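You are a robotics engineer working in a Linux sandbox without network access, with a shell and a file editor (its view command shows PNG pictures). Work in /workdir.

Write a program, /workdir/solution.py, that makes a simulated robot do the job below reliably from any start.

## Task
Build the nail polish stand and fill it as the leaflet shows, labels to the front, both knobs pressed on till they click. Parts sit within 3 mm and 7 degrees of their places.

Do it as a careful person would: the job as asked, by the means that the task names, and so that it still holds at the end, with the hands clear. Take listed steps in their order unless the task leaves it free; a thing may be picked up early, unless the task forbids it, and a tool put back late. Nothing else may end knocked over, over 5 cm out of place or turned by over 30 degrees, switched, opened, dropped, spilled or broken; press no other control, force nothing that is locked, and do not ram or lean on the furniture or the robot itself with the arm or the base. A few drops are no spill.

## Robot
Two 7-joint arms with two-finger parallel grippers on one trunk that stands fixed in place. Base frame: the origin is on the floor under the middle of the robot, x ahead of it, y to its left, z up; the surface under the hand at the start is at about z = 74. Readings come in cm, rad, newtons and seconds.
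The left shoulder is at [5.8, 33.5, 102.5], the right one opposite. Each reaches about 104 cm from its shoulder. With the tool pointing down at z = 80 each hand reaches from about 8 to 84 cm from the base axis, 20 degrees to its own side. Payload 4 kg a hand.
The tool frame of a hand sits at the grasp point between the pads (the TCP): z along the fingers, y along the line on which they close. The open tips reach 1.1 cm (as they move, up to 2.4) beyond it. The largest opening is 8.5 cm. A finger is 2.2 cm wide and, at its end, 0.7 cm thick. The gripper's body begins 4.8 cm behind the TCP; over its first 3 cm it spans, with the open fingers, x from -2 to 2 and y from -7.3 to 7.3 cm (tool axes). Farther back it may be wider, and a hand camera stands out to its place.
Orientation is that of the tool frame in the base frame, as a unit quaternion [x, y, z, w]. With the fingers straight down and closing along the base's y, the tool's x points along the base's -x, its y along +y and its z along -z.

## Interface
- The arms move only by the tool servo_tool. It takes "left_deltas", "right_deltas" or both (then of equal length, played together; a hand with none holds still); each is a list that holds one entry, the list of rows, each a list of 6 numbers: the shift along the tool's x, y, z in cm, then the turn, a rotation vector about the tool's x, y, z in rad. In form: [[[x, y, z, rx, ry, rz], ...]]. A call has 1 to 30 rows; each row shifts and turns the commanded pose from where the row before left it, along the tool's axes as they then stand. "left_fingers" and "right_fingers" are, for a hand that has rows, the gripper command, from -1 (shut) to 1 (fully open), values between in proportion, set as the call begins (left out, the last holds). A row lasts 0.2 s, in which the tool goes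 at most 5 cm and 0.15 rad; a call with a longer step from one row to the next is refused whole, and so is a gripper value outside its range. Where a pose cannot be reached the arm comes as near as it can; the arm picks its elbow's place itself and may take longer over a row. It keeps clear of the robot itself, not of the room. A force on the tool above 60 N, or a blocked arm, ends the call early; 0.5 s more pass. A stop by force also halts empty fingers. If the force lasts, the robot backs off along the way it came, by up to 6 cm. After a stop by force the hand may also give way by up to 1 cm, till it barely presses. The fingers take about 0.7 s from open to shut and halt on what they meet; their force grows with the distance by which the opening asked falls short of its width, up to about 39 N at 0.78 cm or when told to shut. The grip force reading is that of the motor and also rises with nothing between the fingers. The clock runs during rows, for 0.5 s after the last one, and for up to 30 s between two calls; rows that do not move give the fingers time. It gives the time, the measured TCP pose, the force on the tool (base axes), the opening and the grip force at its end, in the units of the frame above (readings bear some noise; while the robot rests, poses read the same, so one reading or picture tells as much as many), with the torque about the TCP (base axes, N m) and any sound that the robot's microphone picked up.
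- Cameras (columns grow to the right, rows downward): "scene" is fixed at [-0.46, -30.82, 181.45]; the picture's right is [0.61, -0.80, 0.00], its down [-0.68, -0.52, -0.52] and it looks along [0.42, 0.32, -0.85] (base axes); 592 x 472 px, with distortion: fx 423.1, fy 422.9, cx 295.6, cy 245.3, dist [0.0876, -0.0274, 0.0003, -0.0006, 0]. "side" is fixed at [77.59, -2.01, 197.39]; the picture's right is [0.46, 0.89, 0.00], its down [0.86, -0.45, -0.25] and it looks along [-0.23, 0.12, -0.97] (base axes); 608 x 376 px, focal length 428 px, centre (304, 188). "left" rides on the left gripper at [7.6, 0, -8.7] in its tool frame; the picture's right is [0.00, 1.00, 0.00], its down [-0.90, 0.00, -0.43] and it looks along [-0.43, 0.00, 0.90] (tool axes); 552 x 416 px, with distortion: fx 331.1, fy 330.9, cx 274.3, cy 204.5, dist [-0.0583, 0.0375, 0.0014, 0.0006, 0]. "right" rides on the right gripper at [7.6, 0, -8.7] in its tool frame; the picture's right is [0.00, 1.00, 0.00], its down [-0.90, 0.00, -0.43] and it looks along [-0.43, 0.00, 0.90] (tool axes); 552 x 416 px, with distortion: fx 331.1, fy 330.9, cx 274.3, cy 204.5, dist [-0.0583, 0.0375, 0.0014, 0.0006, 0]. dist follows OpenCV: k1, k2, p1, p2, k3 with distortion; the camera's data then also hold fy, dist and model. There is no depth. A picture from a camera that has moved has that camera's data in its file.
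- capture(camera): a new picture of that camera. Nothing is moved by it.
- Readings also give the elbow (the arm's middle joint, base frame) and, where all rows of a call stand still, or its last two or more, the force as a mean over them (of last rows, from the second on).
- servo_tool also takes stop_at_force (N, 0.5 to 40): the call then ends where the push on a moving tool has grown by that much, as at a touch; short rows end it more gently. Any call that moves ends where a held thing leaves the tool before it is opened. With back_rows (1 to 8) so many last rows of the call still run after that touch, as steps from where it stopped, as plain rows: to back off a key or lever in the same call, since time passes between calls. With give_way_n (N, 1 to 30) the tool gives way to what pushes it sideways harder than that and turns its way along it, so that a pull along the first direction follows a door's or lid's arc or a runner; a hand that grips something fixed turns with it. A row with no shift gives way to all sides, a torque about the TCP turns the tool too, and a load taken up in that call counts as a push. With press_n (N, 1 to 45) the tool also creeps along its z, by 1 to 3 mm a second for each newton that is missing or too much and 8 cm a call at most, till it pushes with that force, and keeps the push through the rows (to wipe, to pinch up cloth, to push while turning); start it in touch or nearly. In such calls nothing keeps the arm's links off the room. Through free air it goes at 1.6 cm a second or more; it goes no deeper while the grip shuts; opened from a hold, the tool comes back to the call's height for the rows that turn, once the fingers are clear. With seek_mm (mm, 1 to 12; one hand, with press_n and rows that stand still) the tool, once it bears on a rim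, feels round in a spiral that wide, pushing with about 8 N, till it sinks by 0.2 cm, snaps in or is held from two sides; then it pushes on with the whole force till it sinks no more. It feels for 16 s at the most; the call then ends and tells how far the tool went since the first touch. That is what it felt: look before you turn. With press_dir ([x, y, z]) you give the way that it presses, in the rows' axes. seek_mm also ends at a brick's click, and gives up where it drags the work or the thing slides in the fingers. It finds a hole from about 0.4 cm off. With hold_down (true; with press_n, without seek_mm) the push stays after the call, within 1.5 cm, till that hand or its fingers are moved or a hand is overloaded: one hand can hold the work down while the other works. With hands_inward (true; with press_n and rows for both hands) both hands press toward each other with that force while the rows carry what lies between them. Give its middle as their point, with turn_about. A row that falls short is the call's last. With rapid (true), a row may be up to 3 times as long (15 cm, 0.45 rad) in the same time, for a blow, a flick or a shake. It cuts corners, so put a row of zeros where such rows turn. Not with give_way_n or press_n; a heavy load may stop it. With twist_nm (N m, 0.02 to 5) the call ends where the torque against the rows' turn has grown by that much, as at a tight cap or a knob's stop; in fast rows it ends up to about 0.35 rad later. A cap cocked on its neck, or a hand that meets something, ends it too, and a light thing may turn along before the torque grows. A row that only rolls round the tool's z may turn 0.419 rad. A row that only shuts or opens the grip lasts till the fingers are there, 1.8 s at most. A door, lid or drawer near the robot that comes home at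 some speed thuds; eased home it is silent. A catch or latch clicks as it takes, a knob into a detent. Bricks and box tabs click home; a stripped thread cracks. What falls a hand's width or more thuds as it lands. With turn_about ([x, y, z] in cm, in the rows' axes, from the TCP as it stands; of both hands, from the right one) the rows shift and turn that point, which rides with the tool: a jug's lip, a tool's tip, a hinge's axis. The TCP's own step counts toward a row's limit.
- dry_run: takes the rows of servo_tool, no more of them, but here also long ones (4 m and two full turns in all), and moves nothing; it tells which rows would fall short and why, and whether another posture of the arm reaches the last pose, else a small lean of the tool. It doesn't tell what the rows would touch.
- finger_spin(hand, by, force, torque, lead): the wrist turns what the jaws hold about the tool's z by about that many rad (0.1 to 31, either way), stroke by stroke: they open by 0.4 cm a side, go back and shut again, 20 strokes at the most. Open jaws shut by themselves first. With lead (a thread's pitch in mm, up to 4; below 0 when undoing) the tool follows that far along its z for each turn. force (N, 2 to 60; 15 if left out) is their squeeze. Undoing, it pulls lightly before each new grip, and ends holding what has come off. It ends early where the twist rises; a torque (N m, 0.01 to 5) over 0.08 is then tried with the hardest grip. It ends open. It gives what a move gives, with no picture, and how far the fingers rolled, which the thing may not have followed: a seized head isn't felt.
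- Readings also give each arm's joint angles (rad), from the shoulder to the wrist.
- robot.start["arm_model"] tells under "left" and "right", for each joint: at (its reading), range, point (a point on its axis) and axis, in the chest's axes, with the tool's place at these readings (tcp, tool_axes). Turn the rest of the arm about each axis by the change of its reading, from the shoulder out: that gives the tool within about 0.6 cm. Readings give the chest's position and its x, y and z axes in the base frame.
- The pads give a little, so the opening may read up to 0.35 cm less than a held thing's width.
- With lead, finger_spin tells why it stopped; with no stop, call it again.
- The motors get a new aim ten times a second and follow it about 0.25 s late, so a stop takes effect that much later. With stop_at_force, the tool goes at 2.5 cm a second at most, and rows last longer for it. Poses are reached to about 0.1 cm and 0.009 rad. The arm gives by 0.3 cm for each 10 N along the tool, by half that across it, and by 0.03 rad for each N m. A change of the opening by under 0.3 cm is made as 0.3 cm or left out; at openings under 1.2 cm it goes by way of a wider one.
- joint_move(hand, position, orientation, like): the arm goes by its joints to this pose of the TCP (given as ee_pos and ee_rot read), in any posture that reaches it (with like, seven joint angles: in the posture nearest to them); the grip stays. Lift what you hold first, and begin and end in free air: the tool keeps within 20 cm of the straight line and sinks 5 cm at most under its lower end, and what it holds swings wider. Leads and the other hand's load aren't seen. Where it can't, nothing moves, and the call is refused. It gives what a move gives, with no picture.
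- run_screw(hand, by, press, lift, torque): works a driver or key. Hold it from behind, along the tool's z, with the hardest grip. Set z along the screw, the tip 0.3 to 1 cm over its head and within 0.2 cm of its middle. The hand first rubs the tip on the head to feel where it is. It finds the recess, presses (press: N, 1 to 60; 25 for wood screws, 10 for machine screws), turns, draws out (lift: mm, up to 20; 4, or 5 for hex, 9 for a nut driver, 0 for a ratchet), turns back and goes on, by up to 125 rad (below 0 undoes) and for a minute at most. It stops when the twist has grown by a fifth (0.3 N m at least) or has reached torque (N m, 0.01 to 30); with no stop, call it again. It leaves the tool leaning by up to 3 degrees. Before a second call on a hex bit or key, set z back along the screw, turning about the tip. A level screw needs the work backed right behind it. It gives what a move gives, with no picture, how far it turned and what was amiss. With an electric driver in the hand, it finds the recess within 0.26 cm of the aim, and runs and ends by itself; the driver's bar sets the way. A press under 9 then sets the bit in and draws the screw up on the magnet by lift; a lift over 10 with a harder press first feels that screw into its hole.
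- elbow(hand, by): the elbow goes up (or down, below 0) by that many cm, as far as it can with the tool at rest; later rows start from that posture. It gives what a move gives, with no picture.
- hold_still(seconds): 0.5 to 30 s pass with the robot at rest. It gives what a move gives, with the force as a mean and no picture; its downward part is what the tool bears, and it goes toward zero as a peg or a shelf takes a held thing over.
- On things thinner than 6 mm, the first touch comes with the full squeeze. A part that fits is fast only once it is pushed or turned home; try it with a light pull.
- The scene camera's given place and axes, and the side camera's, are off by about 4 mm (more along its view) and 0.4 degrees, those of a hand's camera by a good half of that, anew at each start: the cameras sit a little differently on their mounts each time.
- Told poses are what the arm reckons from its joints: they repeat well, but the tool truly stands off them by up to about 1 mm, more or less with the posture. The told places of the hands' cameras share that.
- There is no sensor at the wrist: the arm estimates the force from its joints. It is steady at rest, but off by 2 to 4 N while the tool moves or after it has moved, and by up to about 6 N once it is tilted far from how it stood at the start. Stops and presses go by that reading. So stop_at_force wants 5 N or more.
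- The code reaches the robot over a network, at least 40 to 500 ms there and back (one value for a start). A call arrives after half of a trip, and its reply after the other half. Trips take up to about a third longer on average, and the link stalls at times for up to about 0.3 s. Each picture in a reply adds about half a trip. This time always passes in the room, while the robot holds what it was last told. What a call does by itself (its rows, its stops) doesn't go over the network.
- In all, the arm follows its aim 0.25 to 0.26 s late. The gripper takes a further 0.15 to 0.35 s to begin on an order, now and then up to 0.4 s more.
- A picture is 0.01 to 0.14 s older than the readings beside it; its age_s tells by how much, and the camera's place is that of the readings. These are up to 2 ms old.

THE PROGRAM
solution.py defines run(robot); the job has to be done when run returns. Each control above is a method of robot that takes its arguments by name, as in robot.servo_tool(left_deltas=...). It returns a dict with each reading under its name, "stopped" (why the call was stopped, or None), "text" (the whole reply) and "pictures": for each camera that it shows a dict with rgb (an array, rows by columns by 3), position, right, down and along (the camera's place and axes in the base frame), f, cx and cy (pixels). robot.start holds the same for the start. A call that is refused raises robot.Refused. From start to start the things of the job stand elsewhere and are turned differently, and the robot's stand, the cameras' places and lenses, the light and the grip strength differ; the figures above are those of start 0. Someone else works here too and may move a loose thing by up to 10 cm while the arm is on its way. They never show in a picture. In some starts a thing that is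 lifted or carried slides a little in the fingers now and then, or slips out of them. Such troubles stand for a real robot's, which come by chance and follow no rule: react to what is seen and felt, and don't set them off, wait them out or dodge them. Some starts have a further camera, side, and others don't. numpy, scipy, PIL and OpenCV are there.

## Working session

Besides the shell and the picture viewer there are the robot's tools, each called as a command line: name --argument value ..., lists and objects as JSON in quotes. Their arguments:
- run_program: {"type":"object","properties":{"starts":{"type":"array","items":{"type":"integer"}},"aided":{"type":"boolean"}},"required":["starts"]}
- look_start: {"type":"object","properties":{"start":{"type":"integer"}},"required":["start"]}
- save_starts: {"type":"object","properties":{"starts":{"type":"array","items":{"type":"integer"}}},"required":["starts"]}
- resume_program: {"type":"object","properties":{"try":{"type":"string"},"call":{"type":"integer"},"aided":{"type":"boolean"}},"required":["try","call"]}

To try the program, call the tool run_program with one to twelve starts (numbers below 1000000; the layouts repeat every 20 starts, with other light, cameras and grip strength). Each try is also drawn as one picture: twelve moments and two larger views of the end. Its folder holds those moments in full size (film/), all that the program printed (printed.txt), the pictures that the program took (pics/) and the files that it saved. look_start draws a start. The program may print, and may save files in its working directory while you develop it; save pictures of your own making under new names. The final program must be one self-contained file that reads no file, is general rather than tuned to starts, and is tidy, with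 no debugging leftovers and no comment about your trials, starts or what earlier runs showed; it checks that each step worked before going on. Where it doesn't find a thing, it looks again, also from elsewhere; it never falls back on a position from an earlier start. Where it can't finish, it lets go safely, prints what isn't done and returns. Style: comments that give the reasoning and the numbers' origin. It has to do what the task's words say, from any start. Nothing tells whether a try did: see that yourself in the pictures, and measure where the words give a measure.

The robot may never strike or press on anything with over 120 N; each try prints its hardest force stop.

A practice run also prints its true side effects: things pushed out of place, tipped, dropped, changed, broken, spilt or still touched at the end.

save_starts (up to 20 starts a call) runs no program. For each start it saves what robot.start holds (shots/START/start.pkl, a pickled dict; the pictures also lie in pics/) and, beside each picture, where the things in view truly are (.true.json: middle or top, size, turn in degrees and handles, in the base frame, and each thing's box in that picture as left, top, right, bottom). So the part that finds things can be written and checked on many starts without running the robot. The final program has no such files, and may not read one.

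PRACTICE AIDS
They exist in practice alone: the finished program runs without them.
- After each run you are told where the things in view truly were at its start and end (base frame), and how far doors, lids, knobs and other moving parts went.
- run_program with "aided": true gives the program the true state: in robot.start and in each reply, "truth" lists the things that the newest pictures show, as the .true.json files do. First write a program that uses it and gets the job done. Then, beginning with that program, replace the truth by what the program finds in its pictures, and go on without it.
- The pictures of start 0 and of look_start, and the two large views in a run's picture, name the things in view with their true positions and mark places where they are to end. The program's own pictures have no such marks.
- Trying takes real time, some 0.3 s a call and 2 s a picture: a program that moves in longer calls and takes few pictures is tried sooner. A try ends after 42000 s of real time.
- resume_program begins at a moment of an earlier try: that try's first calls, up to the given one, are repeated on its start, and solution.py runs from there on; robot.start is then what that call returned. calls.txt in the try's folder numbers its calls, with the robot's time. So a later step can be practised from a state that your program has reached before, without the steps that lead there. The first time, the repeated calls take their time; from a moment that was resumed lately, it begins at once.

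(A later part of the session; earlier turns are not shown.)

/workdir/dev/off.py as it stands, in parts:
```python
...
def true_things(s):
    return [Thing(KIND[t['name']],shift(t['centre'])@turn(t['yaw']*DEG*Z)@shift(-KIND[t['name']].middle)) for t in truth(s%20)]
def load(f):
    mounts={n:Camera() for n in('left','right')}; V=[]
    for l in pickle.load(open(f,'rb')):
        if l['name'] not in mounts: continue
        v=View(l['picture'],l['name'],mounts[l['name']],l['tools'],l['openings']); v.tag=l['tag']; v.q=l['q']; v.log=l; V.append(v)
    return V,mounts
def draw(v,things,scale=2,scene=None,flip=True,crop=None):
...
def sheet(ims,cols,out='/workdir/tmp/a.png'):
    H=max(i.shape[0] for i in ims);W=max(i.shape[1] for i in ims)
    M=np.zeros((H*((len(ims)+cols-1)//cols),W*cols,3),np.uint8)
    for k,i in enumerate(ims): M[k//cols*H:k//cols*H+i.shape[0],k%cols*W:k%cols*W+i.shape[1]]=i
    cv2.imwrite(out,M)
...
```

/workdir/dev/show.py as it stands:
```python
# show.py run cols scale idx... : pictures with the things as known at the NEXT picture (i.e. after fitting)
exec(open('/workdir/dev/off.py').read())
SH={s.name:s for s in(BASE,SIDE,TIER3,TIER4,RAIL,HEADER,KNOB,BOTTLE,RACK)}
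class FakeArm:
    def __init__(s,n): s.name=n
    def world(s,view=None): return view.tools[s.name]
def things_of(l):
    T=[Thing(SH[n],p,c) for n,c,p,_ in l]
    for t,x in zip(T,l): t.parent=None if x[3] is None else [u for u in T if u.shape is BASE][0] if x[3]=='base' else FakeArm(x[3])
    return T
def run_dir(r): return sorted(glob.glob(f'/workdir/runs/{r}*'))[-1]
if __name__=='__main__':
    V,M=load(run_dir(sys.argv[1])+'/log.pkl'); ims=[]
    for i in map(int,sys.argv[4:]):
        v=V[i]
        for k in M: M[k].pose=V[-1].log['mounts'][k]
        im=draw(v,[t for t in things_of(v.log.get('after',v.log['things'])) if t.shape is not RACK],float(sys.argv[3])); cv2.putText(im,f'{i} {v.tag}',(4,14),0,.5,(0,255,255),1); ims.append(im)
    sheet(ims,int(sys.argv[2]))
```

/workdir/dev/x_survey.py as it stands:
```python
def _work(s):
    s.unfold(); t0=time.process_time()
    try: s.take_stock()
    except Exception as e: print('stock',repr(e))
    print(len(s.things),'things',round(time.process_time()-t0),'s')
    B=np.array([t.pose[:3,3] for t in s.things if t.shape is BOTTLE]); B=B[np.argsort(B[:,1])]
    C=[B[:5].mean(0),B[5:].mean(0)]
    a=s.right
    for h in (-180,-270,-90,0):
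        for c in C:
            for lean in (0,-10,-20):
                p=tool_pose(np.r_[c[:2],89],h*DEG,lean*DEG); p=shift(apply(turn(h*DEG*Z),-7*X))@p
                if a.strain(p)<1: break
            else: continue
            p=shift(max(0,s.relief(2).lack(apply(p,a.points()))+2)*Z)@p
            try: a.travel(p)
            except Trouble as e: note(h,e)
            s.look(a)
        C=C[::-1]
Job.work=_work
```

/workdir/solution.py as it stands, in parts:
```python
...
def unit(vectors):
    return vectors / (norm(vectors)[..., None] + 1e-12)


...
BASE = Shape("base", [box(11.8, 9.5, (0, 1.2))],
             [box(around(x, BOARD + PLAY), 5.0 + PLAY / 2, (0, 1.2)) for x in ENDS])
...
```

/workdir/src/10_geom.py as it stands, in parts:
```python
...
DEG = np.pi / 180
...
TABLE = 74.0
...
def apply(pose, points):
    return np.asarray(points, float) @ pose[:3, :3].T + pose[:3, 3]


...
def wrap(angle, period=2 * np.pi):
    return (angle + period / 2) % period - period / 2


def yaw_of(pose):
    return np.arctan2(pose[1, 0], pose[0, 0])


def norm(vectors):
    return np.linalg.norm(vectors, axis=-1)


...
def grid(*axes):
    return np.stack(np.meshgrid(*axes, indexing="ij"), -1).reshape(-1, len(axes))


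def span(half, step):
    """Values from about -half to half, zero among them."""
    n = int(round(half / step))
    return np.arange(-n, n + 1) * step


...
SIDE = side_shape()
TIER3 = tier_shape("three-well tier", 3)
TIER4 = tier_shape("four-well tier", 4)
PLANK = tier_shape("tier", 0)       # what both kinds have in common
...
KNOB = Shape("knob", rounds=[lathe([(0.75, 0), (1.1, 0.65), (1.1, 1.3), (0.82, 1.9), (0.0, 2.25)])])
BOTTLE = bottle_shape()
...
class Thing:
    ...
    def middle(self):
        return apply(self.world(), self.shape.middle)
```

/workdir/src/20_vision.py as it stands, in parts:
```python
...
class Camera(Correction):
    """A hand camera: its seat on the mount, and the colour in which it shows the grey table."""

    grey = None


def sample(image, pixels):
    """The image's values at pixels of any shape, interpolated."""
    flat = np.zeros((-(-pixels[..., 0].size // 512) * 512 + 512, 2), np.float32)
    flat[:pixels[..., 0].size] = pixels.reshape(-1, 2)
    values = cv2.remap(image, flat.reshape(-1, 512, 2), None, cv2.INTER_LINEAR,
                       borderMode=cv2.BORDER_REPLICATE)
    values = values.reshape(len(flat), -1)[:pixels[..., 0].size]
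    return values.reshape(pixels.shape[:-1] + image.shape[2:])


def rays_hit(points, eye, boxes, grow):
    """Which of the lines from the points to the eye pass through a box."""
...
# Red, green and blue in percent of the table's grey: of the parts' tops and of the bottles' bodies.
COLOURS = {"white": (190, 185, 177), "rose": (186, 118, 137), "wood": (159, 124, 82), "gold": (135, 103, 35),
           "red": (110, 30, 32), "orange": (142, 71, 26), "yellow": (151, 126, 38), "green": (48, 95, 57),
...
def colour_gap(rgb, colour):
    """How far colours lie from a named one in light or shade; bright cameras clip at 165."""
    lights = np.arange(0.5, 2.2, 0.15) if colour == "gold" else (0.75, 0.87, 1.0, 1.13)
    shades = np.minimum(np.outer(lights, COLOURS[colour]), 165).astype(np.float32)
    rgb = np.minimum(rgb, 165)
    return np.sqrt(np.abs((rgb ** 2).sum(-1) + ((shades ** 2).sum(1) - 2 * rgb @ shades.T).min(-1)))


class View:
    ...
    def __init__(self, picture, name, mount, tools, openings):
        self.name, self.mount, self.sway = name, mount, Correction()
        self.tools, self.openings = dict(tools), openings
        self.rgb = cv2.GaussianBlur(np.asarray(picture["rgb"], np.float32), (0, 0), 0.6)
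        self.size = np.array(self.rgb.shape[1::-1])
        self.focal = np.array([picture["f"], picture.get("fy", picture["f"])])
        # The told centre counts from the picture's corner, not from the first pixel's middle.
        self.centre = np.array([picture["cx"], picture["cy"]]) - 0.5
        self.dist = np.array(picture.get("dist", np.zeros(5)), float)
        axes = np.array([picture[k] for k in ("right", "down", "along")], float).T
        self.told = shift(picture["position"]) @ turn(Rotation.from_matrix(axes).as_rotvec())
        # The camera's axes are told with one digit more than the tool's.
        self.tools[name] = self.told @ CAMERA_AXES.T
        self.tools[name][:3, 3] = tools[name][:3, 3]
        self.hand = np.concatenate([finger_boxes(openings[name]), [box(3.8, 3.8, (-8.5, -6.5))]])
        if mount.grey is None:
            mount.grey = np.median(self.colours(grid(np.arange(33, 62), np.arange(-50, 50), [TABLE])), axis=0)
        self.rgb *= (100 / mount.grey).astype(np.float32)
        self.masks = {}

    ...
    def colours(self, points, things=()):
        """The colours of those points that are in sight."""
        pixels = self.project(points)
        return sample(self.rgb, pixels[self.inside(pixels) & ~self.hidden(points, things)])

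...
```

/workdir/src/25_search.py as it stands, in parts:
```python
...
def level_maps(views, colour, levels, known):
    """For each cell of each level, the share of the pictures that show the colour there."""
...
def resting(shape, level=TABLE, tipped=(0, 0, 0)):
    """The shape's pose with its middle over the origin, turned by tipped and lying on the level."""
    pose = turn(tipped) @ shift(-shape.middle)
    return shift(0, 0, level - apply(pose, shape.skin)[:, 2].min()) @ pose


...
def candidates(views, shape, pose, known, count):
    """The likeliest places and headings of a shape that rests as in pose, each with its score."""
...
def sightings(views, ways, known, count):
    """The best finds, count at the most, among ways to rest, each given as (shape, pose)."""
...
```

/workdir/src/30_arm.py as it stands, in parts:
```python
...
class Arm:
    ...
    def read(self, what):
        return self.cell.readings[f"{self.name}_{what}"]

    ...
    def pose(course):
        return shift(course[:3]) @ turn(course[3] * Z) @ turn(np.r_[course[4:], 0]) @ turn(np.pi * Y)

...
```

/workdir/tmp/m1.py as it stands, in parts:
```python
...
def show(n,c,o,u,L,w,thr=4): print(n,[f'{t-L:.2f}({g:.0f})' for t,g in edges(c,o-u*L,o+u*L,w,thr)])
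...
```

run_program --starts '[21,22,23,26]'

```text
start 21: the program ran to its end; ended at 157 s after 50 calls; force stops 0; side effects: none; picture: runs/012_start21/film.png
truly, at the start (base frame, cm): stand base middle [51.1, -6.2, 74.6], turned -99.0 degrees; stepped side middle [42.3, 12.6, 85.4], turned -86.0 degrees; stepped side middle [42.0, 16.6, 85.4], turned -86.0 degrees; back rail middle [41.5, 21.1, 77.0], turned 4.0 degrees; header sign middle [42.0, 42.3, 75.7], turned 79.0 degrees; three-well tier middle [40.5, -35.7, 74.7], turned -87.0 degrees; sealed polish middle [27.5, -40.3, 77.8], turned -2.0 degrees; sealed polish middle [32.4, -33.8, 77.8], turned -168.0 degrees; sealed polish middle [24.8, -22.0, 77.8], turned -91.0 degrees; four-well tier middle [60.4, -37.2, 74.7], turned -91.0 degrees; sealed polish middle [32.5, -23.8, 77.8], turned -76.0 degrees; sealed polish middle [34.3, -10.7, 77.8], turned -97.0 degrees; sealed polish middle [34.2, -43.6, 77.8], turned -102.0 degrees; sealed polish middle [24.8, -33.6, 77.8], turned -81.0 degrees; three-well tier middle [50.4, -37.8, 74.7], turned -92.0 degrees; sealed polish middle [35.8, -4.0, 77.8], turned -124.0 degrees
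truly, at the end (base frame, cm): stand base middle [51.1, -6.2, 74.6], turned -99.0 degrees; stepped side middle [42.3, 12.6, 85.4], turned -86.0 degrees; stepped side middle [42.0, 16.6, 85.4], turned -86.0 degrees; back rail middle [41.5, 21.1, 77.0], turned 4.0 degrees; header sign middle [42.0, 42.3, 75.7], turned 79.0 degrees; three-well tier middle [40.5, -35.7, 74.7], turned -87.0 degrees; sealed polish middle [27.5, -40.3, 77.8], turned -2.0 degrees; sealed polish middle [32.4, -33.8, 77.8], turned -168.0 degrees; sealed polish middle [24.8, -22.0, 77.8], turned -91.0 degrees; four-well tier middle [60.4, -37.2, 74.7], turned -91.0 degrees; sealed polish middle [32.5, -23.8, 77.8], turned -76.0 degrees; sealed polish middle [34.3, -10.7, 77.8], turned -97.0 degrees; sealed polish middle [34.2, -43.6, 77.8], turned -102.0 degrees; sealed polish middle [24.8, -33.6, 77.8], turned -81.0 degrees; three-well tier middle [50.4, -37.8, 74.7], turned -92.0 degrees; sealed polish middle [35.8, -4.0, 77.8], turned -124.0 degrees
21 things 22 s

start 22: the program ran to its end; ended at 127 s after 50 calls; force stops 0; side effects: none; picture: runs/012_start22/film.png
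truly, at the start (base frame, cm): stand base middle [54.2, 5.1, 74.6], turned -102.0 degrees; stepped side middle [56.3, 24.3, 85.4], turned -81.0 degrees; stepped side middle [55.7, 28.2, 85.4], turned -81.0 degrees; back rail middle [54.8, 32.6, 77.0], turned 9.0 degrees; header sign middle [43.8, 48.6, 75.7], turned 160.0 degrees; three-well tier middle [45.6, -27.4, 74.7], turned -82.0 degrees; sealed polish middle [30.9, -31.5, 77.8], turned -59.0 degrees; sealed polish middle [38.7, -25.0, 77.8], turned -85.0 degrees; sealed polish middle [34.0, -10.4, 77.8], turned -71.0 degrees; four-well tier middle [65.1, -25.9, 74.7], turned -83.0 degrees; sealed polish middle [47.2, -12.0, 77.8], turned -82.0 degrees; sealed polish middle [39.1, 5.8, 77.8], turned 65.0 degrees; sealed polish middle [36.4, -34.5, 77.8], turned -66.0 degrees; sealed polish middle [31.0, -26.1, 77.8], turned -111.0 degrees; three-well tier middle [55.0, -27.9, 74.7], turned -89.0 degrees; sealed polish middle [31.3, -1.0, 77.8], turned -109.0 degrees
truly, at the end (base frame, cm): stand base middle [54.2, 5.1, 74.6], turned -102.0 degrees; stepped side middle [56.3, 24.3, 85.4], turned -81.0 degrees; stepped side middle [55.7, 28.2, 85.4], turned -81.0 degrees; back rail middle [54.8, 32.6, 77.0], turned 9.0 degrees; header sign middle [43.8, 48.6, 75.7], turned 160.0 degrees; three-well tier middle [45.6, -27.4, 74.7], turned -82.0 degrees; sealed polish middle [30.9, -31.5, 77.8], turned -59.0 degrees; sealed polish middle [38.7, -25.0, 77.8], turned -85.0 degrees; sealed polish middle [34.0, -10.4, 77.8], turned -71.0 degrees; four-well tier middle [65.1, -25.9, 74.7], turned -83.0 degrees; sealed polish middle [47.2, -12.0, 77.8], turned -82.0 degrees; sealed polish middle [39.1, 5.8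, 77.8], turned 65.0 degrees; sealed polish middle [36.4, -34.5, 77.8], turned -66.0 degrees; sealed polish middle [31.0, -26.1, 77.8], turned -111.0 degrees; three-well tier middle [55.0, -27.9, 74.7], turned -89.0 degrees; sealed polish middle [31.3, -1.0, 77.8], turned -109.0 degrees
21 things 23 s

start 23: the program ran to its end; ended at 146 s after 51 calls; force stops 0; side effects: none; picture: runs/012_start23/film.png
truly, at the start (base frame, cm): stand base middle [38.4, -8.0, 74.6], turned 180.0 degrees; stepped side middle [49.6, 11.1, 85.4], turned -95.0 degrees; stepped side middle [50.0, 15.1, 85.4], turned -95.0 degrees; back rail middle [50.2, 19.6, 77.0], turned -5.0 degrees; header sign middle [43.9, 29.7, 75.7], turned -6.0 degrees; three-well tier middle [42.9, -38.0, 74.7], turned -86.0 degrees; sealed polish middle [33.3, -52.1, 77.8], turned -108.0 degrees; sealed polish middle [35.7, -39.0, 77.8], turned -85.0 degrees; sealed polish middle [27.8, -26.6, 77.8], turned -103.0 degrees; four-well tier middle [58.5, -33.3, 74.7], turned -95.0 degrees; sealed polish middle [36.3, -28.1, 77.8], turned -89.0 degrees; sealed polish middle [29.2, -21.8, 77.8], turned -86.0 degrees; sealed polish middle [33.1, -46.8, 77.8], turned -96.0 degrees; sealed polish middle [27.4, -43.2, 77.8], turned -64.0 degrees; three-well tier middle [50.4, -36.7, 74.7], turned -86.0 degrees; sealed polish middle [35.1, -20.9, 77.8], turned -105.0 degrees
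truly, at the end (base frame, cm): stand base middle [38.4, -8.0, 74.6], turned 180.0 degrees; stepped side middle [49.6, 11.1, 85.4], turned -95.0 degrees; stepped side middle [50.0, 15.1, 85.4], turned -95.0 degrees; back rail middle [50.2, 19.6, 77.0], turned -5.0 degrees; header sign middle [43.9, 29.7, 75.7], turned -6.0 degrees; three-well tier middle [42.9, -38.0, 74.7], turned -86.0 degrees; sealed polish middle [33.3, -52.1, 77.8], turned -108.0 degrees; sealed polish middle [35.7, -39.0, 77.8], turned -85.0 degrees; sealed polish middle [27.8, -26.6, 77.8], turned -103.0 degrees; four-well tier middle [58.5, -33.3, 74.7], turned -95.0 degrees; sealed polish middle [36.3, -28.1, 77.8], turned -89.0 degrees; sealed polish middle [29.2, -21.8, 77.8], turned -86.0 degrees; sealed polish middle [33.1, -46.8, 77.8], turned -96.0 degrees; sealed polish middle [27.4, -43.2, 77.8], turned -64.0 degrees; three-well tier middle [50.4, -36.7, 74.7], turned -86.0 degrees; sealed polish middle [35.1, -20.9, 77.8], turned -105.0 degrees
20 things 20 s

start 26: the program ran to its end; ended at 140 s after 50 calls; force stops 0; side effects: none; picture: runs/012_start26/film.png
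truly, at the start (base frame, cm): stand base middle [52.9, -7.7, 74.6], turned -96.0 degrees; stepped side middle [53.3, 12.1, 85.4], turned -82.0 degrees; stepped side middle [52.7, 16.1, 85.4], turned -82.0 degrees; back rail middle [51.9, 20.5, 77.0], turned 8.0 degrees; header sign middle [55.4, 31.8, 75.7], turned -155.0 degrees; three-well tier middle [46.5, -36.3, 74.7], turned -87.0 degrees; sealed polish middle [32.1, -46.1, 77.8], turned -109.0 degrees; sealed polish middle [37.7, -35.3, 77.8], turned -82.0 degrees; sealed polish middle [32.8, -20.1, 77.8], turned -86.0 degrees; four-well tier middle [60.6, -34.1, 74.7], turned -93.0 degrees; sealed polish middle [38.0, -22.2, 77.8], turned -78.0 degrees; sealed polish middle [33.7, -5.5, 77.8], turned 0.0 degrees; sealed polish middle [39.6, -41.2, 77.8], turned -79.0 degrees; sealed polish middle [30.8, -35.4, 77.8], turned -87.0 degrees; three-well tier middle [53.6, -34.2, 74.7], turned -87.0 degrees; sealed polish middle [38.2, -14.8, 77.8], turned -101.0 degrees
truly, at the end (base frame, cm): stand base middle [52.9, -7.7, 74.6], turned -96.0 degrees; stepped side middle [53.3, 12.1, 85.4], turned -82.0 degrees; stepped side middle [52.7, 16.1, 85.4], turned -82.0 degrees; back rail middle [51.9, 20.5, 77.0], turned 8.0 degrees; header sign middle [55.4, 31.8, 75.7], turned -155.0 degrees; three-well tier middle [46.5, -36.3, 74.7], turned -87.0 degrees; sealed polish middle [32.1, -46.1, 77.8], turned -109.0 degrees; sealed polish middle [37.7, -35.3, 77.8], turned -82.0 degrees; sealed polish middle [32.8, -20.1, 77.8], turned -86.0 degrees; four-well tier middle [60.6, -34.1, 74.7], turned -93.0 degrees; sealed polish middle [38.0, -22.2, 77.8], turned -78.0 degrees; sealed polish middle [33.7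, -5.5, 77.8], turned 0.0 degrees; sealed polish middle [39.6, -41.2, 77.8], turned -79.0 degrees; sealed polish middle [30.8, -35.4, 77.8], turned -87.0 degrees; three-well tier middle [53.6, -34.2, 74.7], turned -87.0 degrees; sealed polish middle [38.2, -14.8, 77.8], turned -101.0 degrees
21 things 24 s
```

```bash
cd /workdir && cat > dev/chk.py <<'E'
exec(open('/workdir/dev/show.py').read().split("if __name__")[0])
for d in sorted(sum([glob.glob(f'/workdir/runs/{r}*') for r in sys.argv[1:]],[])):
    s=int(d.split('start')[1]); L=pickle.load(open(d+'/log.pkl','rb')); T=things_of(L[-1]['things']); out=[]
    for t in true_things(s):
        c=[u for u in T if u.shape is t.shape]
        if not c: out.append(f'NO {t}'); continue
        u=min(c,key=lambda u:norm(u.middle()-t.middle())); e=norm(u.middle()-t.middle()); a=wrap(yaw_of(u.pose)-yaw_of(t.pose),{BOTTLE:90,SIDE:360}.get(t.shape,180)*DEG)/DEG
        if e>.25 or abs(a)>3: out.append(f'{u} {e:.2f} {a:.0f}')
    print(s,len(L),{n:sum(u.shape is k for u in T) for n,k in(('b',BOTTLE),('k',KNOB))},out,[u.pose[:2,3].round(0) for u in T if u.shape is KNOB])
E
python3 dev/chk.py 012; grep -v pic runs/012_start2*/notes.txt | cut -c1-250
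```

```text
21 22 {'b': 10, 'k': 2} ['red bottle 0.05 3'] [array([ 38.000,  28.000]), array([ 29.000,  15.000])]
22 22 {'b': 10, 'k': 2} [] [array([ 40.000,  37.000]), array([ 44.000,  26.000])]
23 22 {'b': 10, 'k': 2} ['three-well tier 7.58 -0'] [array([ 34.000,  23.000]), array([ 28.000,  11.000])]
26 22 {'b': 10, 'k': 2} [] [array([ 33.000,  22.000]), array([ 34.000,   0.000])]
runs/012_start21/notes.txt:calibrate [0.981 0.993 0.993 0.130] [ 0.021 -0.145 -0.062  0.133  0.034  0.206] [-0.067  0.017  0.176 -0.057 -0.163  0.122]
runs/012_start21/notes.txt:calibrate [0.996 0.993 0.996 0.996 0.998 0.916 0.858 0.884] [ 0.020 -0.195 -0.104  0.061  0.052  0.195] [-0.065 -0.006  0.147 -0.095 -0.162  0.113]
runs/012_start22/notes.txt:calibrate [0.998 0.990 0.989 0.993] [ 0.062 -0.006  0.080 -0.018 -0.093  0.180] [ 0.112  0.094  0.102 -0.076 -0.209 -0.183]
runs/012_start22/notes.txt:calibrate [0.998 0.988 0.995 0.994 0.995 0.859 0.878 0.904] [ 0.070 -0.044  0.061 -0.070 -0.100  0.173] [ 0.118  0.074  0.093 -0.107 -0.216 -0.187]
runs/012_start23/notes.txt:calibrate [0.993 0.992 0.997 0.374] [ 0.025 -0.040  0.156 -0.095  0.065  0.140] [-0.050 -0.137  0.037 -0.146 -0.032  0.013]
runs/012_start23/notes.txt:calibrate [0.994 0.981 0.996 0.998 0.902 0.876 0.879] [ 0.021 -0.000  0.128 -0.053  0.068  0.141] [-0.030 -0.196  0.039 -0.222 -0.064  0.041]
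runs/012_start26/notes.txt:calibrate [0.998 0.995 0.990 0.997] [ 0.173  0.103 -0.293 -0.022 -0.018 -0.038] [ 0.006 -0.282  0.585 -0.034 -0.238 -0.136]
runs/012_start26/notes.txt:calibrate [0.999 0.979 0.997 0.994 0.998 0.871 0.870 0.848] [ 0.168  0.104 -0.318 -0.023 -0.008 -0.030] [ 0.007 -0.273  0.593 -0.019 -0.241 -0.128]
```

```bash
cd /workdir && cat > tmp/t.py <<'E'
exec(open('/workdir/dev/show.py').read().split("if __name__")[0])
ims=[]
for r in('012_start23','012_start21'):
    V,M=load(run_dir(r)+'/log.pkl'); V=V[:14]
    for sc,p in candidates(V,PLANK,resting(PLANK),[],12): print(round(sc,2),p[:2,3],round(yaw_of(p)/DEG))
    m=level_maps(V,'wood',[75.4],[])[0]; ims.append(np.dstack([(m[::-1,::-1]*255).astype(np.uint8)]*3)); ims.append(draw(V[8],[],.8))
    print(M['left'].grey,M['right'].grey)
    for t in true_things(int(r[-2:])):
        if t.shape in (TIER3,TIER4): print(np.median(V[8].colours(apply(t.pose,grid(span(10,1),(-1.8,1.8),[1.4]))),0))
sheet(ims,2)
E
python3 tmp/t.py
```

```text
0.42 [ 58.400 -33.000] 84
0.33 [ 50.300 -36.600] 93
0.29 [ 59.000 -26.400] 84
0.28 [ 50.300 -39.000] 93
[ 125.741  125.473  119.021] [ 99.277  96.904  79.200]
[ 190.770  153.967  123.729]
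[ 189.991  152.130  115.551]
[ 190.577  152.240  117.341]
0.78 [ 60.200 -37.200] 90
0.68 [ 50.600 -37.800] 90
0.46 [ 50.600 -31.500] 90
0.44 [ 40.400 -35.700] 93
0.42 [ 60.500 -28.500] 87
0.39 [ 60.200 -47.700] 90
0.31 [ 60.800 -24.000] 87
0.3 [ 40.100 -29.400] 93
0.26 [ 60.200 -52.200] 90
[ 128.559  129.773  126.151] [ 117.215  125.646  116.137]
[ 159.288  128.296   98.808]
[ 155.087  123.547   89.672]
[ 157.816  125.347   93.248]
```

View /workdir/tmp/a.png

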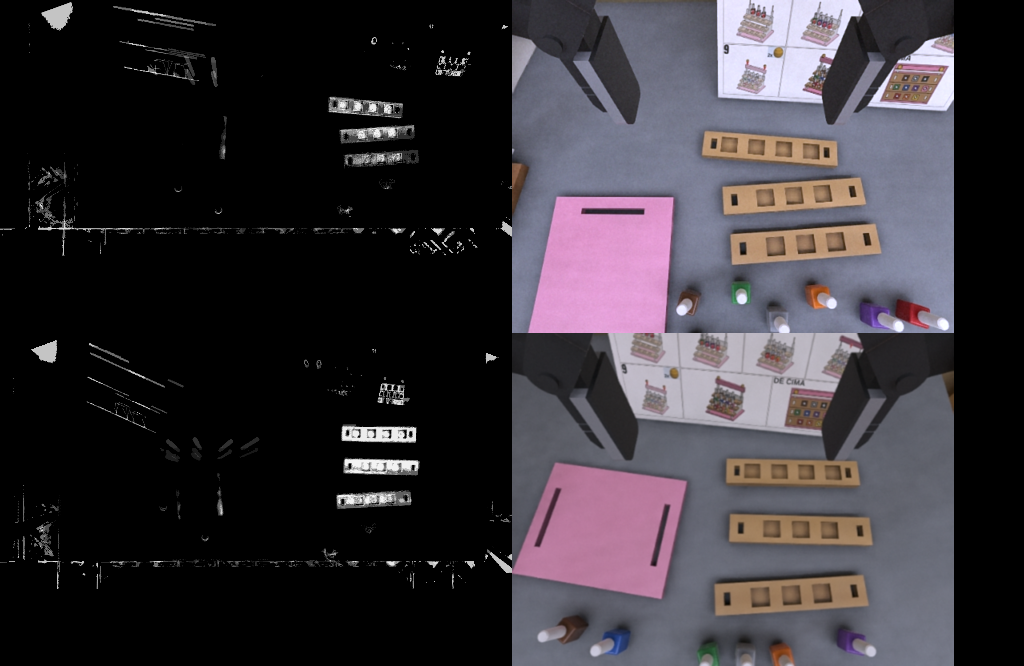

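```bash
cd /workdir && cat > tmp/t.py <<'E'
exec(open('/workdir/dev/show.py').read().split("if __name__")[0])
np.set_printoptions(precision=0)
for r in('012_start23','012_start21'):
    V,M=load(run_dir(r)+'/log.pkl'); V=V[:14]; T=true_things(int(r[-2:]))
    for v in V[7:]:
        o=[]
        for y in (-55,-40,-20,0,25):
            c=v.colours(grid(np.arange(33,62),np.arange(y-5,y+5),[TABLE]),T)*v.mount.grey/100
            o.append(np.median(c,0) if len(c)>40 else np.zeros(3))
        print(*o)
E
python3 tmp/t.py
```

```text
[ 102.  102.   98.] [ 83.  83.  79.] [ 99.  99.  95.] [ 0.  0.  0.] [ 0.  0.  0.]
[ 126.  127.  121.] [ 104.  104.   99.] [ 120.  120.  115.] [ 118.  119.  114.] [ 0.  0.  0.]
[ 0.  0.  0.] [ 95.  94.  90.] [ 110.  111.  106.] [ 109.  109.  104.] [ 96.  95.  90.]
[ 128.  129.  123.] [ 104.  103.   98.] [ 117.  117.  113.] [ 112.  112.  108.] [ 0.  0.  0.]
[ 0.  0.  0.] [ 88.  89.  85.] [ 99.  99.  94.] [ 100.  100.   96.] [ 99.  98.  94.]
[ 118.  119.  113.] [ 98.  98.  94.] [ 110.  110.  105.] [ 109.  109.  105.] [ 0.  0.  0.]
[ 121.  121.  116.] [ 103.  103.   99.] [ 115.  115.  110.] [ 0.  0.  0.] [ 0.  0.  0.]
[ 119.  131.  134.] [ 104.  113.  117.] [ 116.  127.  130.] [ 0.  0.  0.] [ 0.  0.  0.]
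[ 123.  134.  138.] [ 108.  117.  120.] [ 118.  130.  134.] [ 117.  128.  133.] [ 0.  0.  0.]
[ 0.  0.  0.] [ 117.  128.  131.] [ 125.  136.  140.] [ 128.  139.  145.] [ 107.  117.  118.]
[ 135.  148.  152.] [ 123.  132.  134.] [ 129.  141.  145.] [ 133.  146.  151.] [ 0.  0.  0.]
[ 0.  0.  0.] [ 123.  135.  138.] [ 132.  144.  148.] [ 137.  150.  155.] [ 0.  0.  0.]
[ 142.  155.  160.] [ 126.  137.  140.] [ 133.  146.  150.] [ 134.  146.  152.] [ 0.  0.  0.]
[ 141.  154.  159.] [ 124.  134.  138.] [ 132.  144.  149.] [ 0.  0.  0.] [ 0.  0.  0.]
```

```bash
cd /workdir && python3 - <<'E'
s=open('src/20_vision.py').read()
s=s.replace('''    grey = None


def sample''','''    grey = None

    def balance(self, colours):
        """Takes the grey from colours on the table. The cast stays, the exposure follows the scene."""
        hues = unit(colours)
        if self.grey is None:
            self.grey = colours[np.argmax((norm(hues[:, None] - hues[::8]) < 0.015).sum(1))]
        bare = colours[norm(hues - unit(self.grey)) < 0.03]
        if len(bare) > 150:
            self.grey = np.percentile(bare, 55, axis=0)
        return (100 / self.grey).astype(np.float32)


def sample''')
s=s.replace('''        if mount.grey is None:
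            mount.grey = np.median(self.colours(grid(np.arange(33, 62), np.arange(-50, 50), [TABLE])), axis=0)
        self.rgb *= (100 / mount.grey).astype(np.float32)
''','''        self.rgb *= mount.balance(self.colours(grid(np.arange(28, 68), np.arange(-55, 55), [TABLE])))
''')
open('src/20_vision.py','w').write(s)
E
cat src/*.py dev/aid.py dev/x_survey.py > solution.py
cat > tmp/t.py <<'E'
exec(open('/workdir/dev/show.py').read().split("if __name__")[0])
np.set_printoptions(precision=0)
for d in sorted(glob.glob('runs/01[1-9]*')):
    V,M=load(d+'/log.pkl'); T=things_of(V[14].log['things']); V=V[:14]; o=[]
    for sh,pts in((TIER4,grid(span(10,1),(-1.8,1.8),[1.4])),(BASE,grid(span(8,1),span(8,1),[1.2])),(BOTTLE,grid([0],[0],[7.5,7.,6.5]))):
        c=[np.median(c,0) for v in V for c in [v.colours(np.vstack([apply(t.pose,pts) for t in T if t.shape is sh]),[t for t in T if t.shape is not sh])] if len(c)>10]
        o+=[np.min(c,0),np.max(c,0),'|']
    print(d[5:],*o)
E
python3 tmp/t.py
```

```text
011_start0 [ 141.  110.   71.] [ 155.  122.   80.] | [ 159.  104.  119.] [ 202.  132.  152.] | [ 170.  164.  161.] [ 203.  199.  195.] |
012_start21 [ 146.  115.   76.] [ 160.  125.   82.] | [ 175.  115.  131.] [ 193.  126.  144.] | [ 187.  171.  166.] [ 196.  181.  176.] |
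012_start22 [ 148.  114.   72.] [ 153.  120.   79.] | [ 170.  110.  125.] [ 188.  121.  139.] | [ 185.  184.  177.] [ 198.  194.  191.] |
012_start23 [ 148.  116.   76.] [ 160.  124.   81.] | [ 184.  122.  142.] [ 195.  132.  151.] | [ 182.  177.  172.] [ 205.  201.  200.] |
012_start26 [ 118.   92.   60.] [ 147.  116.   77.] | [ 165.  109.  125.] [ 187.  124.  142.] | [ 125.  117.  107.] [ 198.  195.  190.] |
```

```bash
cd /workdir && sed -i 's/"rose": (186, 118, 137), "wood": (159, 124, 82)/"rose": (184, 120, 138), "wood": (152, 119, 78)/; s/(0.75, 0.87, 1.0, 1.13)/(0.76, 0.87, 0.98, 1.09, 1.2)/' src/20_vision.py && cat src/*.py dev/aid.py dev/x_survey.py > solution.py
```

```text
(no output)
```

run_program --starts '[29,30,32,34,36,37,39]'

```text
start 29: the program ran to its end; ended at 134 s after 50 calls; force stops 0; side effects: none; picture: runs/013_start29/film.png
truly, at the start (base frame, cm): stand base middle [56.1, 10.0, 74.6], turned -96.0 degrees; stepped side middle [59.3, 27.4, 85.4], turned -88.0 degrees; stepped side middle [59.2, 31.4, 85.4], turned -88.0 degrees; back rail middle [58.8, 35.8, 77.0], turned 2.0 degrees; header sign middle [57.0, 45.8, 75.7], turned -164.0 degrees; three-well tier middle [45.7, -21.2, 74.7], turned -92.0 degrees; sealed polish middle [32.8, -27.1, 77.8], turned -110.0 degrees; sealed polish middle [38.9, -19.2, 77.8], turned -97.0 degrees; sealed polish middle [30.4, -9.1, 77.8], turned -100.0 degrees; four-well tier middle [62.8, -18.8, 74.7], turned -98.0 degrees; sealed polish middle [36.0, -8.0, 77.8], turned -173.0 degrees; sealed polish middle [31.7, 7.5, 77.8], turned -85.0 degrees; sealed polish middle [39.8, -24.7, 77.8], turned -101.0 degrees; sealed polish middle [31.6, -21.6, 77.8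], turned 8.0 degrees; three-well tier middle [53.7, -19.0, 74.7], turned -84.0 degrees; sealed polish middle [40.4, 3.0, 77.8], turned -92.0 degrees
truly, at the end (base frame, cm): stand base middle [56.1, 10.0, 74.6], turned -96.0 degrees; stepped side middle [59.3, 27.4, 85.4], turned -88.0 degrees; stepped side middle [59.2, 31.4, 85.4], turned -88.0 degrees; back rail middle [58.8, 35.8, 77.0], turned 2.0 degrees; header sign middle [57.0, 45.8, 75.7], turned -164.0 degrees; three-well tier middle [45.7, -21.2, 74.7], turned -92.0 degrees; sealed polish middle [32.8, -27.1, 77.8], turned -110.0 degrees; sealed polish middle [38.9, -19.2, 77.8], turned -97.0 degrees; sealed polish middle [30.4, -9.1, 77.8], turned -100.0 degrees; four-well tier middle [62.8, -18.8, 74.7], turned -98.0 degrees; sealed polish middle [36.0, -8.0, 77.8], turned -173.0 degrees; sealed polish middle [31.7, 7.5, 77.8], turned -85.0 degrees; sealed polish middle [39.8, -24.7, 77.8], turned -101.0 degrees; sealed polish middle [31.6, -21.6, 77.8], turned 8.0 degrees; three-well tier middle [53.7, -19.0, 74.7], turned -84.0 degrees; sealed polish middle [40.4, 3.0, 77.8], turned -92.0 degrees
21 things 21 s

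start 30: the program ran to its end; ended at 118 s after 50 calls; force stops 0; side effects: none; picture: runs/013_start30/film.png
truly, at the start (base frame, cm): stand base middle [46.8, 7.2, 74.6], turned -179.0 degrees; stepped side middle [48.9, 26.5, 85.4], turned -92.0 degrees; stepped side middle [49.0, 30.5, 85.4], turned -92.0 degrees; back rail middle [49.0, 35.0, 77.0], turned -2.0 degrees; header sign middle [36.3, 41.5, 75.7], turned 178.0 degrees; three-well tier middle [40.8, -27.4, 74.7], turned -93.0 degrees; sealed polish middle [31.8, -35.3, 77.8], turned -91.0 degrees; sealed polish middle [34.4, -25.2, 77.8], turned -89.0 degrees; sealed polish middle [28.8, -14.0, 77.8], turned -72.0 degrees; four-well tier middle [57.2, -29.5, 74.7], turned -92.0 degrees; sealed polish middle [40.7, -9.5, 77.8], turned -94.0 degrees; sealed polish middle [26.0, -3.6, 77.8], turned -87.0 degrees; sealed polish middle [29.9, -30.7, 77.8], turned -102.0 degrees; sealed polish middle [28.0, -23.5, 77.8], turned -97.0 degrees; three-well tier middle [49.6, -21.7, 74.7], turned -94.0 degrees; sealed polish middle [46.6, -6.4, 77.8], turned -99.0 degrees
truly, at the end (base frame, cm): stand base middle [46.8, 7.2, 74.6], turned -179.0 degrees; stepped side middle [48.9, 26.5, 85.4], turned -92.0 degrees; stepped side middle [49.0, 30.5, 85.4], turned -92.0 degrees; back rail middle [49.0, 35.0, 77.0], turned -2.0 degrees; header sign middle [36.3, 41.5, 75.7], turned 178.0 degrees; three-well tier middle [40.8, -27.4, 74.7], turned -93.0 degrees; sealed polish middle [31.8, -35.3, 77.8], turned -91.0 degrees; sealed polish middle [34.4, -25.2, 77.8], turned -89.0 degrees; sealed polish middle [28.8, -14.0, 77.8], turned -72.0 degrees; four-well tier middle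 [57.2, -29.5, 74.7], turned -92.0 degrees; sealed polish middle [40.7, -9.5, 77.8], turned -94.0 degrees; sealed polish middle [26.0, -3.6, 77.8], turned -87.0 degrees; sealed polish middle [29.9, -30.7, 77.8], turned -102.0 degrees; sealed polish middle [28.0, -23.5, 77.8], turned -97.0 degrees; three-well tier middle [49.6, -21.7, 74.7], turned -94.0 degrees; sealed polish middle [46.6, -6.4, 77.8], turned -99.0 degrees
21 things 21 s

start 32: the program ran to its end; ended at 136 s after 50 calls; force stops 0; side effects: none; picture: runs/013_start32/film.png
truly, at the start (base frame, cm): stand base middle [38.0, -6.5, 74.6], turned 178.0 degrees; stepped side middle [46.8, 7.8, 85.4], turned -88.0 degrees; stepped side middle [46.7, 11.8, 85.4], turned -88.0 degrees; back rail middle [46.3, 16.3, 77.0], turned 2.0 degrees; header sign middle [43.3, 27.0, 75.7], turned -6.0 degrees; three-well tier middle [43.5, -33.4, 74.7], turned -89.0 degrees; sealed polish middle [28.9, -48.2, 77.8], turned -62.0 degrees; sealed polish middle [36.5, -41.4, 77.8], turned -89.0 degrees; sealed polish middle [28.3, -29.8, 77.8], turned -129.0 degrees; four-well tier middle [65.7, -6.6, 74.7], turned 153.0 degrees; sealed polish middle [35.6, -28.1, 77.8], turned -103.0 degrees; sealed polish middle [26.1, -20.0, 77.8], turned -96.0 degrees; sealed polish middle [36.9, -46.7, 77.8], turned -102.0 degrees; sealed polish middle [27.1, -41.6, 77.8], turned -73.0 degrees; three-well tier middle [49.9, -42.2, 74.7], turned -89.0 degrees; sealed polish middle [32.0, -22.9, 77.8], turned -131.0 degrees
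truly, at the end (base frame, cm): stand base middle [38.0, -6.5, 74.6], turned 178.0 degrees; stepped side middle [46.8, 7.8, 85.4], turned -88.0 degrees; stepped side middle [46.7, 11.8, 85.4], turned -88.0 degrees; back rail middle [46.3, 16.3, 77.0], turned 2.0 degrees; header sign middle [43.3, 27.0, 75.7], turned -6.0 degrees; three-well tier middle [43.5, -33.4, 74.7], turned -89.0 degrees; sealed polish middle [28.9, -48.2, 77.8], turned -62.0 degrees; sealed polish middle [36.5, -41.4, 77.8], turned -89.0 degrees; sealed polish middle [28.3, -29.8, 77.8], turned -129.0 degrees; four-well tier middle [65.7, -6.6, 74.7], turned 153.0 degrees; sealed polish middle [35.6, -28.1, 77.8], turned -103.0 degrees; sealed polish middle [26.1, -20.0, 77.8], turned -96.0 degrees; sealed polish middle [36.9, -46.7, 77.8], turned -102.0 degrees; sealed polish middle [27.1, -41.6, 77.8], turned -73.0 degrees; three-well tier middle [49.9, -42.2, 74.7], turned -89.0 degrees; sealed polish middle [32.0, -22.9, 77.8], turned -131.0 degrees
20 things 21 s

start 34: the program ran to its end; ended at 119 s after 50 calls; force stops 0; side effects: none; picture: runs/013_start34/film.png
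truly, at the start (base frame, cm): stand base middle [60.1, 6.8, 74.6], turned -92.0 degrees; stepped side middle [56.1, 25.5, 85.4], turned -89.0 degrees; stepped side middle [56.0, 29.5, 85.4], turned -89.0 degrees; back rail middle [55.8, 34.0, 77.0], turned 1.0 degrees; header sign middle [52.7, 43.3, 75.7], turned 176.0 degrees; three-well tier middle [50.6, -24.8, 74.7], turned -88.0 degrees; sealed polish middle [38.9, -33.0, 77.8], turned -101.0 degrees; sealed polish middle [43.1, -26.5, 77.8], turned -80.0 degrees; sealed polish middle [43.1, -1.6, 77.8], turned -89.0 degrees; four-well tier middle [74.8, -17.3, 74.7], turned -88.0 degrees; sealed polish middle [40.4, -14.2, 77.8], turned -53.0 degrees; sealed polish middle [41.9, 6.1, 77.8], turned -117.0 degrees; sealed polish middle [43.7, -33.8, 77.8], turned -69.0 degrees; sealed polish middle [35.6, -27.1, 77.8], turned -101.0 degrees; three-well tier middle [58.0, -24.9, 74.7], turned -94.0 degrees; sealed polish middle [42.0, -8.2, 77.8], turned -56.0 degrees
truly, at the end (base frame, cm): stand base middle [60.1, 6.8, 74.6], turned -92.0 degrees; stepped side middle [56.1, 25.5, 85.4], turned -89.0 degrees; stepped side middle [56.0, 29.5, 85.4], turned -89.0 degrees; back rail middle [55.8, 34.0, 77.0], turned 1.0 degrees; header sign middle [52.7, 43.3, 75.7], turned 176.0 degrees; three-well tier middle [50.6, -24.8, 74.7], turned -88.0 degrees; sealed polish middle [38.9, -33.0, 77.8], turned -101.0 degrees; sealed polish middle [43.1, -26.5, 77.8], turned -80.0 degrees; sealed polish middle [43.1, -1.6, 77.8], turned -89.0 degrees; four-well tier middle [74.8, -17.3, 74.7], turned -88.0 degrees; sealed polish middle [40.4, -14.2, 77.8], turned -53.0 degrees; sealed polish middle [41.9, 6.1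, 77.8], turned -117.0 degrees; sealed polish middle [43.7, -33.8, 77.8], turned -69.0 degrees; sealed polish middle [35.6, -27.1, 77.8], turned -101.0 degrees; three-well tier middle [58.0, -24.9, 74.7], turned -94.0 degrees; sealed polish middle [42.0, -8.2, 77.8], turned -56.0 degrees
21 things 20 s

start 36: the program ran to its end; ended at 138 s after 50 calls; force stops 0; side effects: none; picture: runs/013_start36/film.png
truly, at the start (base frame, cm): stand base middle [56.3, 5.8, 74.6], turned 174.0 degrees; stepped side middle [51.6, 27.8, 85.4], turned -89.0 degrees; stepped side middle [51.5, 31.8, 85.4], turned -89.0 degrees; back rail middle [51.3, 36.3, 77.0], turned 1.0 degrees; header sign middle [47.6, 52.9, 75.7], turned 10.0 degrees; three-well tier middle [46.5, -18.0, 74.7], turned -93.0 degrees; sealed polish middle [36.8, -30.1, 77.8], turned 27.0 degrees; sealed polish middle [37.3, -18.2, 77.8], turned 1.0 degrees; sealed polish middle [31.4, -7.0, 77.8], turned 76.0 degrees; four-well tier middle [62.2, -18.5, 74.7], turned -90.0 degrees; sealed polish middle [37.2, 4.8, 77.8], turned -101.0 degrees; sealed polish middle [30.3, 4.7, 77.8], turned -91.0 degrees; sealed polish middle [40.0, -24.3, 77.8], turned -119.0 degrees; sealed polish middle [37.9, -7.9, 77.8], turned -64.0 degrees; three-well tier middle [55.3, -19.0, 74.7], turned -93.0 degrees; sealed polish middle [34.9, -1.9, 77.8], turned -72.0 degrees
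truly, at the end (base frame, cm): stand base middle [56.3, 5.8, 74.6], turned 174.0 degrees; stepped side middle [51.6, 27.8, 85.4], turned -89.0 degrees; stepped side middle [51.5, 31.8, 85.4], turned -89.0 degrees; back rail middle [51.3, 36.3, 77.0], turned 1.0 degrees; header sign middle [47.6, 52.9, 75.7], turned 10.0 degrees; three-well tier middle [46.5, -18.0, 74.7], turned -93.0 degrees; sealed polish middle [36.8, -30.1, 77.8], turned 27.0 degrees; sealed polish middle [37.3, -18.2, 77.8], turned 1.0 degrees; sealed polish middle [31.4, -7.0, 77.8], turned 76.0 degrees; four-well tier middle [62.2, -18.5, 74.7], turned -90.0 degrees; sealed polish middle [37.2, 4.8, 77.8], turned -101.0 degrees; sealed polish middle [30.3, 4.7, 77.8], turned -91.0 degrees; sealed polish middle [40.0, -24.3, 77.8], turned -119.0 degrees; sealed polish middle [37.9, -7.9, 77.8], turned -64.0 degrees; three-well tier middle [55.3, -19.0, 74.7], turned -93.0 degrees; sealed polish middle [34.9, -1.9, 77.8], turned -72.0 degrees
21 things 20 s

start 37: the program ran to its end; ended at 127 s after 50 calls; force stops 0; side effects: none; picture: runs/013_start37/film.png
truly, at the start (base frame, cm): stand base middle [52.0, 5.7, 74.6], turned -4.0 degrees; stepped side middle [51.5, 25.9, 85.4], turned -96.0 degrees; stepped side middle [51.9, 29.9, 85.4], turned -96.0 degrees; back rail middle [52.2, 34.4, 77.0], turned -6.0 degrees; header sign middle [48.3, 40.4, 75.7], turned -2.0 degrees; three-well tier middle [42.3, -28.0, 74.7], turned -84.0 degrees; sealed polish middle [27.1, -35.1, 77.8], turned -79.0 degrees; sealed polish middle [34.2, -23.8, 77.8], turned -76.0 degrees; sealed polish middle [28.0, -2.3, 77.8], turned -155.0 degrees; four-well tier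 middle [58.1, -21.8, 74.7], turned -81.0 degrees; sealed polish middle [35.3, -11.5, 77.8], turned 12.0 degrees; sealed polish middle [34.6, 1.4, 77.8], turned -71.0 degrees; sealed polish middle [33.1, -29.1, 77.8], turned -71.0 degrees; sealed polish middle [26.1, -26.0, 77.8], turned -70.0 degrees; three-well tier middle [49.6, -23.5, 74.7], turned -90.0 degrees; sealed polish middle [25.6, 5.0, 77.8], turned -83.0 degrees
truly, at the end (base frame, cm): stand base middle [52.0, 5.7, 74.6], turned -4.0 degrees; stepped side middle [51.5, 25.9, 85.4], turned -96.0 degrees; stepped side middle [51.9, 29.9, 85.4], turned -96.0 degrees; back rail middle [52.2, 34.4, 77.0], turned -6.0 degrees; header sign middle [48.3, 40.4, 75.7], turned -2.0 degrees; three-well tier middle [42.3, -28.0, 74.7], turned -84.0 degrees; sealed polish middle [27.1, -35.1, 77.8], turned -79.0 degrees; sealed polish middle [34.2, -23.8, 77.8], turned -76.0 degrees; sealed polish middle [28.0, -2.3, 77.8], turned -155.0 degrees; four-well tier middle [58.1, -21.8, 74.7], turned -81.0 degrees; sealed polish middle [35.3, -11.5, 77.8], turned 12.0 degrees; sealed polish middle [34.6, 1.4, 77.8], turned -71.0 degrees; sealed polish middle [33.1, -29.1, 77.8], turned -71.0 degrees; sealed polish middle [26.1, -26.0, 77.8], turned -70.0 degrees; three-well tier middle [49.6, -23.5, 74.7], turned -90.0 degrees; sealed polish middle [25.6, 5.0, 77.8], turned -83.0 degrees
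19 things 20 s

start 39: the program ran to its end; ended at 119 s after 50 calls; force stops 0; side effects: none; picture: runs/013_start39/film.png
truly, at the start (base frame, cm): stand base middle [60.0, 2.5, 74.6], turned -178.0 degrees; stepped side middle [69.7, 20.0, 85.4], turned -57.0 degrees; stepped side middle [67.6, 23.3, 85.4], turned -57.0 degrees; back rail middle [65.0, 27.0, 77.0], turned 33.0 degrees; header sign middle [52.1, 52.0, 75.7], turned 150.0 degrees; three-well tier middle [52.6, -26.3, 74.7], turned -95.0 degrees; sealed polish middle [39.8, -29.9, 77.8], turned -56.0 degrees; sealed polish middle [45.3, -23.4, 77.8], turned -83.0 degrees; sealed polish middle [38.2, -13.6, 77.8], turned -86.0 degrees; four-well tier middle [67.8, -26.1, 74.7], turned 88.0 degrees; sealed polish middle [50.0, -11.5, 77.8], turned 140.0 degrees; sealed polish middle [44.0, -14.4, 77.8], turned -104.0 degrees; sealed polish middle [45.6, -33.3, 77.8], turned 162.0 degrees; sealed polish middle [36.7, -25.1, 77.8], turned -86.0 degrees; three-well tier middle [59.6, -23.5, 74.7], turned -90.0 degrees; sealed polish middle [40.9, -1.7, 77.8], turned -119.0 degrees
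truly, at the end (base frame, cm): stand base middle [60.0, 2.5, 74.6], turned -178.0 degrees; stepped side middle [69.7, 20.0, 85.4], turned -57.0 degrees; stepped side middle [67.6, 23.3, 85.4], turned -57.0 degrees; back rail middle [65.0, 27.0, 77.0], turned 33.0 degrees; header sign middle [52.1, 52.0, 75.7], turned 150.0 degrees; three-well tier middle [52.6, -26.3, 74.7], turned -95.0 degrees; sealed polish middle [39.8, -29.9, 77.8], turned -56.0 degrees; sealed polish middle [45.3, -23.4, 77.8], turned -83.0 degrees; sealed polish middle [38.2, -13.6, 77.8], turned -86.0 degrees; four-well tier middle [67.8, -26.1, 74.7], turned 88.0 degrees; sealed polish middle [50.0, -11.5, 77.8], turned 140.0 degrees; sealed polish middle [44.0, -14.4, 77.8], turned -104.0 degrees; sealed polish middle [45.6, -33.3, 77.8], turned 162.0 degrees; sealed polish middle [36.7, -25.1, 77.8], turned -86.0 degrees; three-well tier middle [59.6, -23.5, 74.7], turned -90.0 degrees; sealed polish middle [40.9, -1.7, 77.8], turned -119.0 degrees
21 things 20 s
```

```bash
cd /workdir; python3 dev/chk.py 013; grep -v -e pic -e calibrate runs/013_start*/notes.txt | cut -c1-250
```

```text
29 22 {'b': 10, 'k': 2} [] [array([ 43.000,  30.000]), array([ 34.000,  22.000])]
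30 22 {'b': 10, 'k': 2} [] [array([ 35.000,  29.000]), array([ 39.000,  21.000])]
32 22 {'b': 9, 'k': 2} ['red bottle 0.05 3', 'black bottle 6.18 -30'] [array([ 25.000,  15.000]), array([ 30.000,   9.000])]
34 22 {'b': 10, 'k': 2} [] [array([ 42.000,  14.000]), array([ 36.000,  32.000])]
36 22 {'b': 10, 'k': 2} [] [array([ 36.000,  20.000]), array([ 36.000,  35.000])]
37 22 {'b': 8, 'k': 2} ['purple bottle 7.69 -1'] [array([ 33.000,  17.000]), array([ 39.000,  29.000])]
39 22 {'b': 10, 'k': 2} [] [array([ 45.000,  22.000]), array([ 37.000,  13.000])]
```

```bash
cd /workdir && cat > tmp/t.py <<'E'
exec(open('/workdir/dev/show.py').read().split("if __name__")[0])
ims=[]
for r in('013_start32','013_start37'):
    V,M=load(run_dir(r)+'/log.pkl'); K=[t for t in things_of(V[-1].log['things']) if t.shape not in(BOTTLE,KNOB)]
    for k in M: M[k].pose=V[-1].log['mounts'][k]
    V=V[:14]
    print([(round(sc,2),*p[:2,3].round().astype(int).tolist()) for sc,p in map(lambda a:(float(a[0]),a[1]),candidates(V,BOTTLE,resting(BOTTLE),K,24))])
    m=level_maps(V,'white',[80.8],K)[0]; ims.append(np.dstack([(m[::-1,::-1]*255).astype(np.uint8)]*3)); ims.append(draw(V[12],[],.8))
    print(len(sightings(V,[(BOTTLE,resting(BOTTLE))],K,10)))
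sheet(ims,2)
E
python3 tmp/t.py
```

```text
[(0.67, 26, -36), (0.67, 72, 21), (0.62, 32, -23), (0.62, 36, -42), (0.62, 29, -48), (0.62, 35, -28), (0.62, 28, -30), (0.62, 34, -37), (0.61, 37, -47), (0.59, 26, -20), (0.58, 74, 32), (0.57, 72, 26), (0.53, 83, 35), (0.51, 83, 29), (0.5, 82, -32), (0.49, 27, -42), (0.48, 55, 76), (0.47, 83, 15), (0.46, 78, 67), (0.46, 84, -45), (0.46, 26, 76), (0.45, 63, 67), (0.45, 82, -28), (0.44, 54, 67)]
10
[(0.6, 33, -29), (0.59, 35, -12), (0.59, 30, -18), (0.58, 27, -35), (0.57, 34, -24), (0.56, 34, 2), (0.56, 69, 60), (0.55, 28, -2), (0.53, 68, 48), (0.53, 68, 54), (0.52, 63, -28), (0.48, 82, -11), (0.48, 81, 49), (0.48, 83, 40), (0.48, 25, -14), (0.47, 76, 58), (0.46, 86, -44), (0.46, 25, 5), (0.45, 66, 58), (0.44, 74, 68), (0.44, 76, 52), (0.44, 62, -11), (0.42, 84, -39), (0.42, 26, -26)]
9
```

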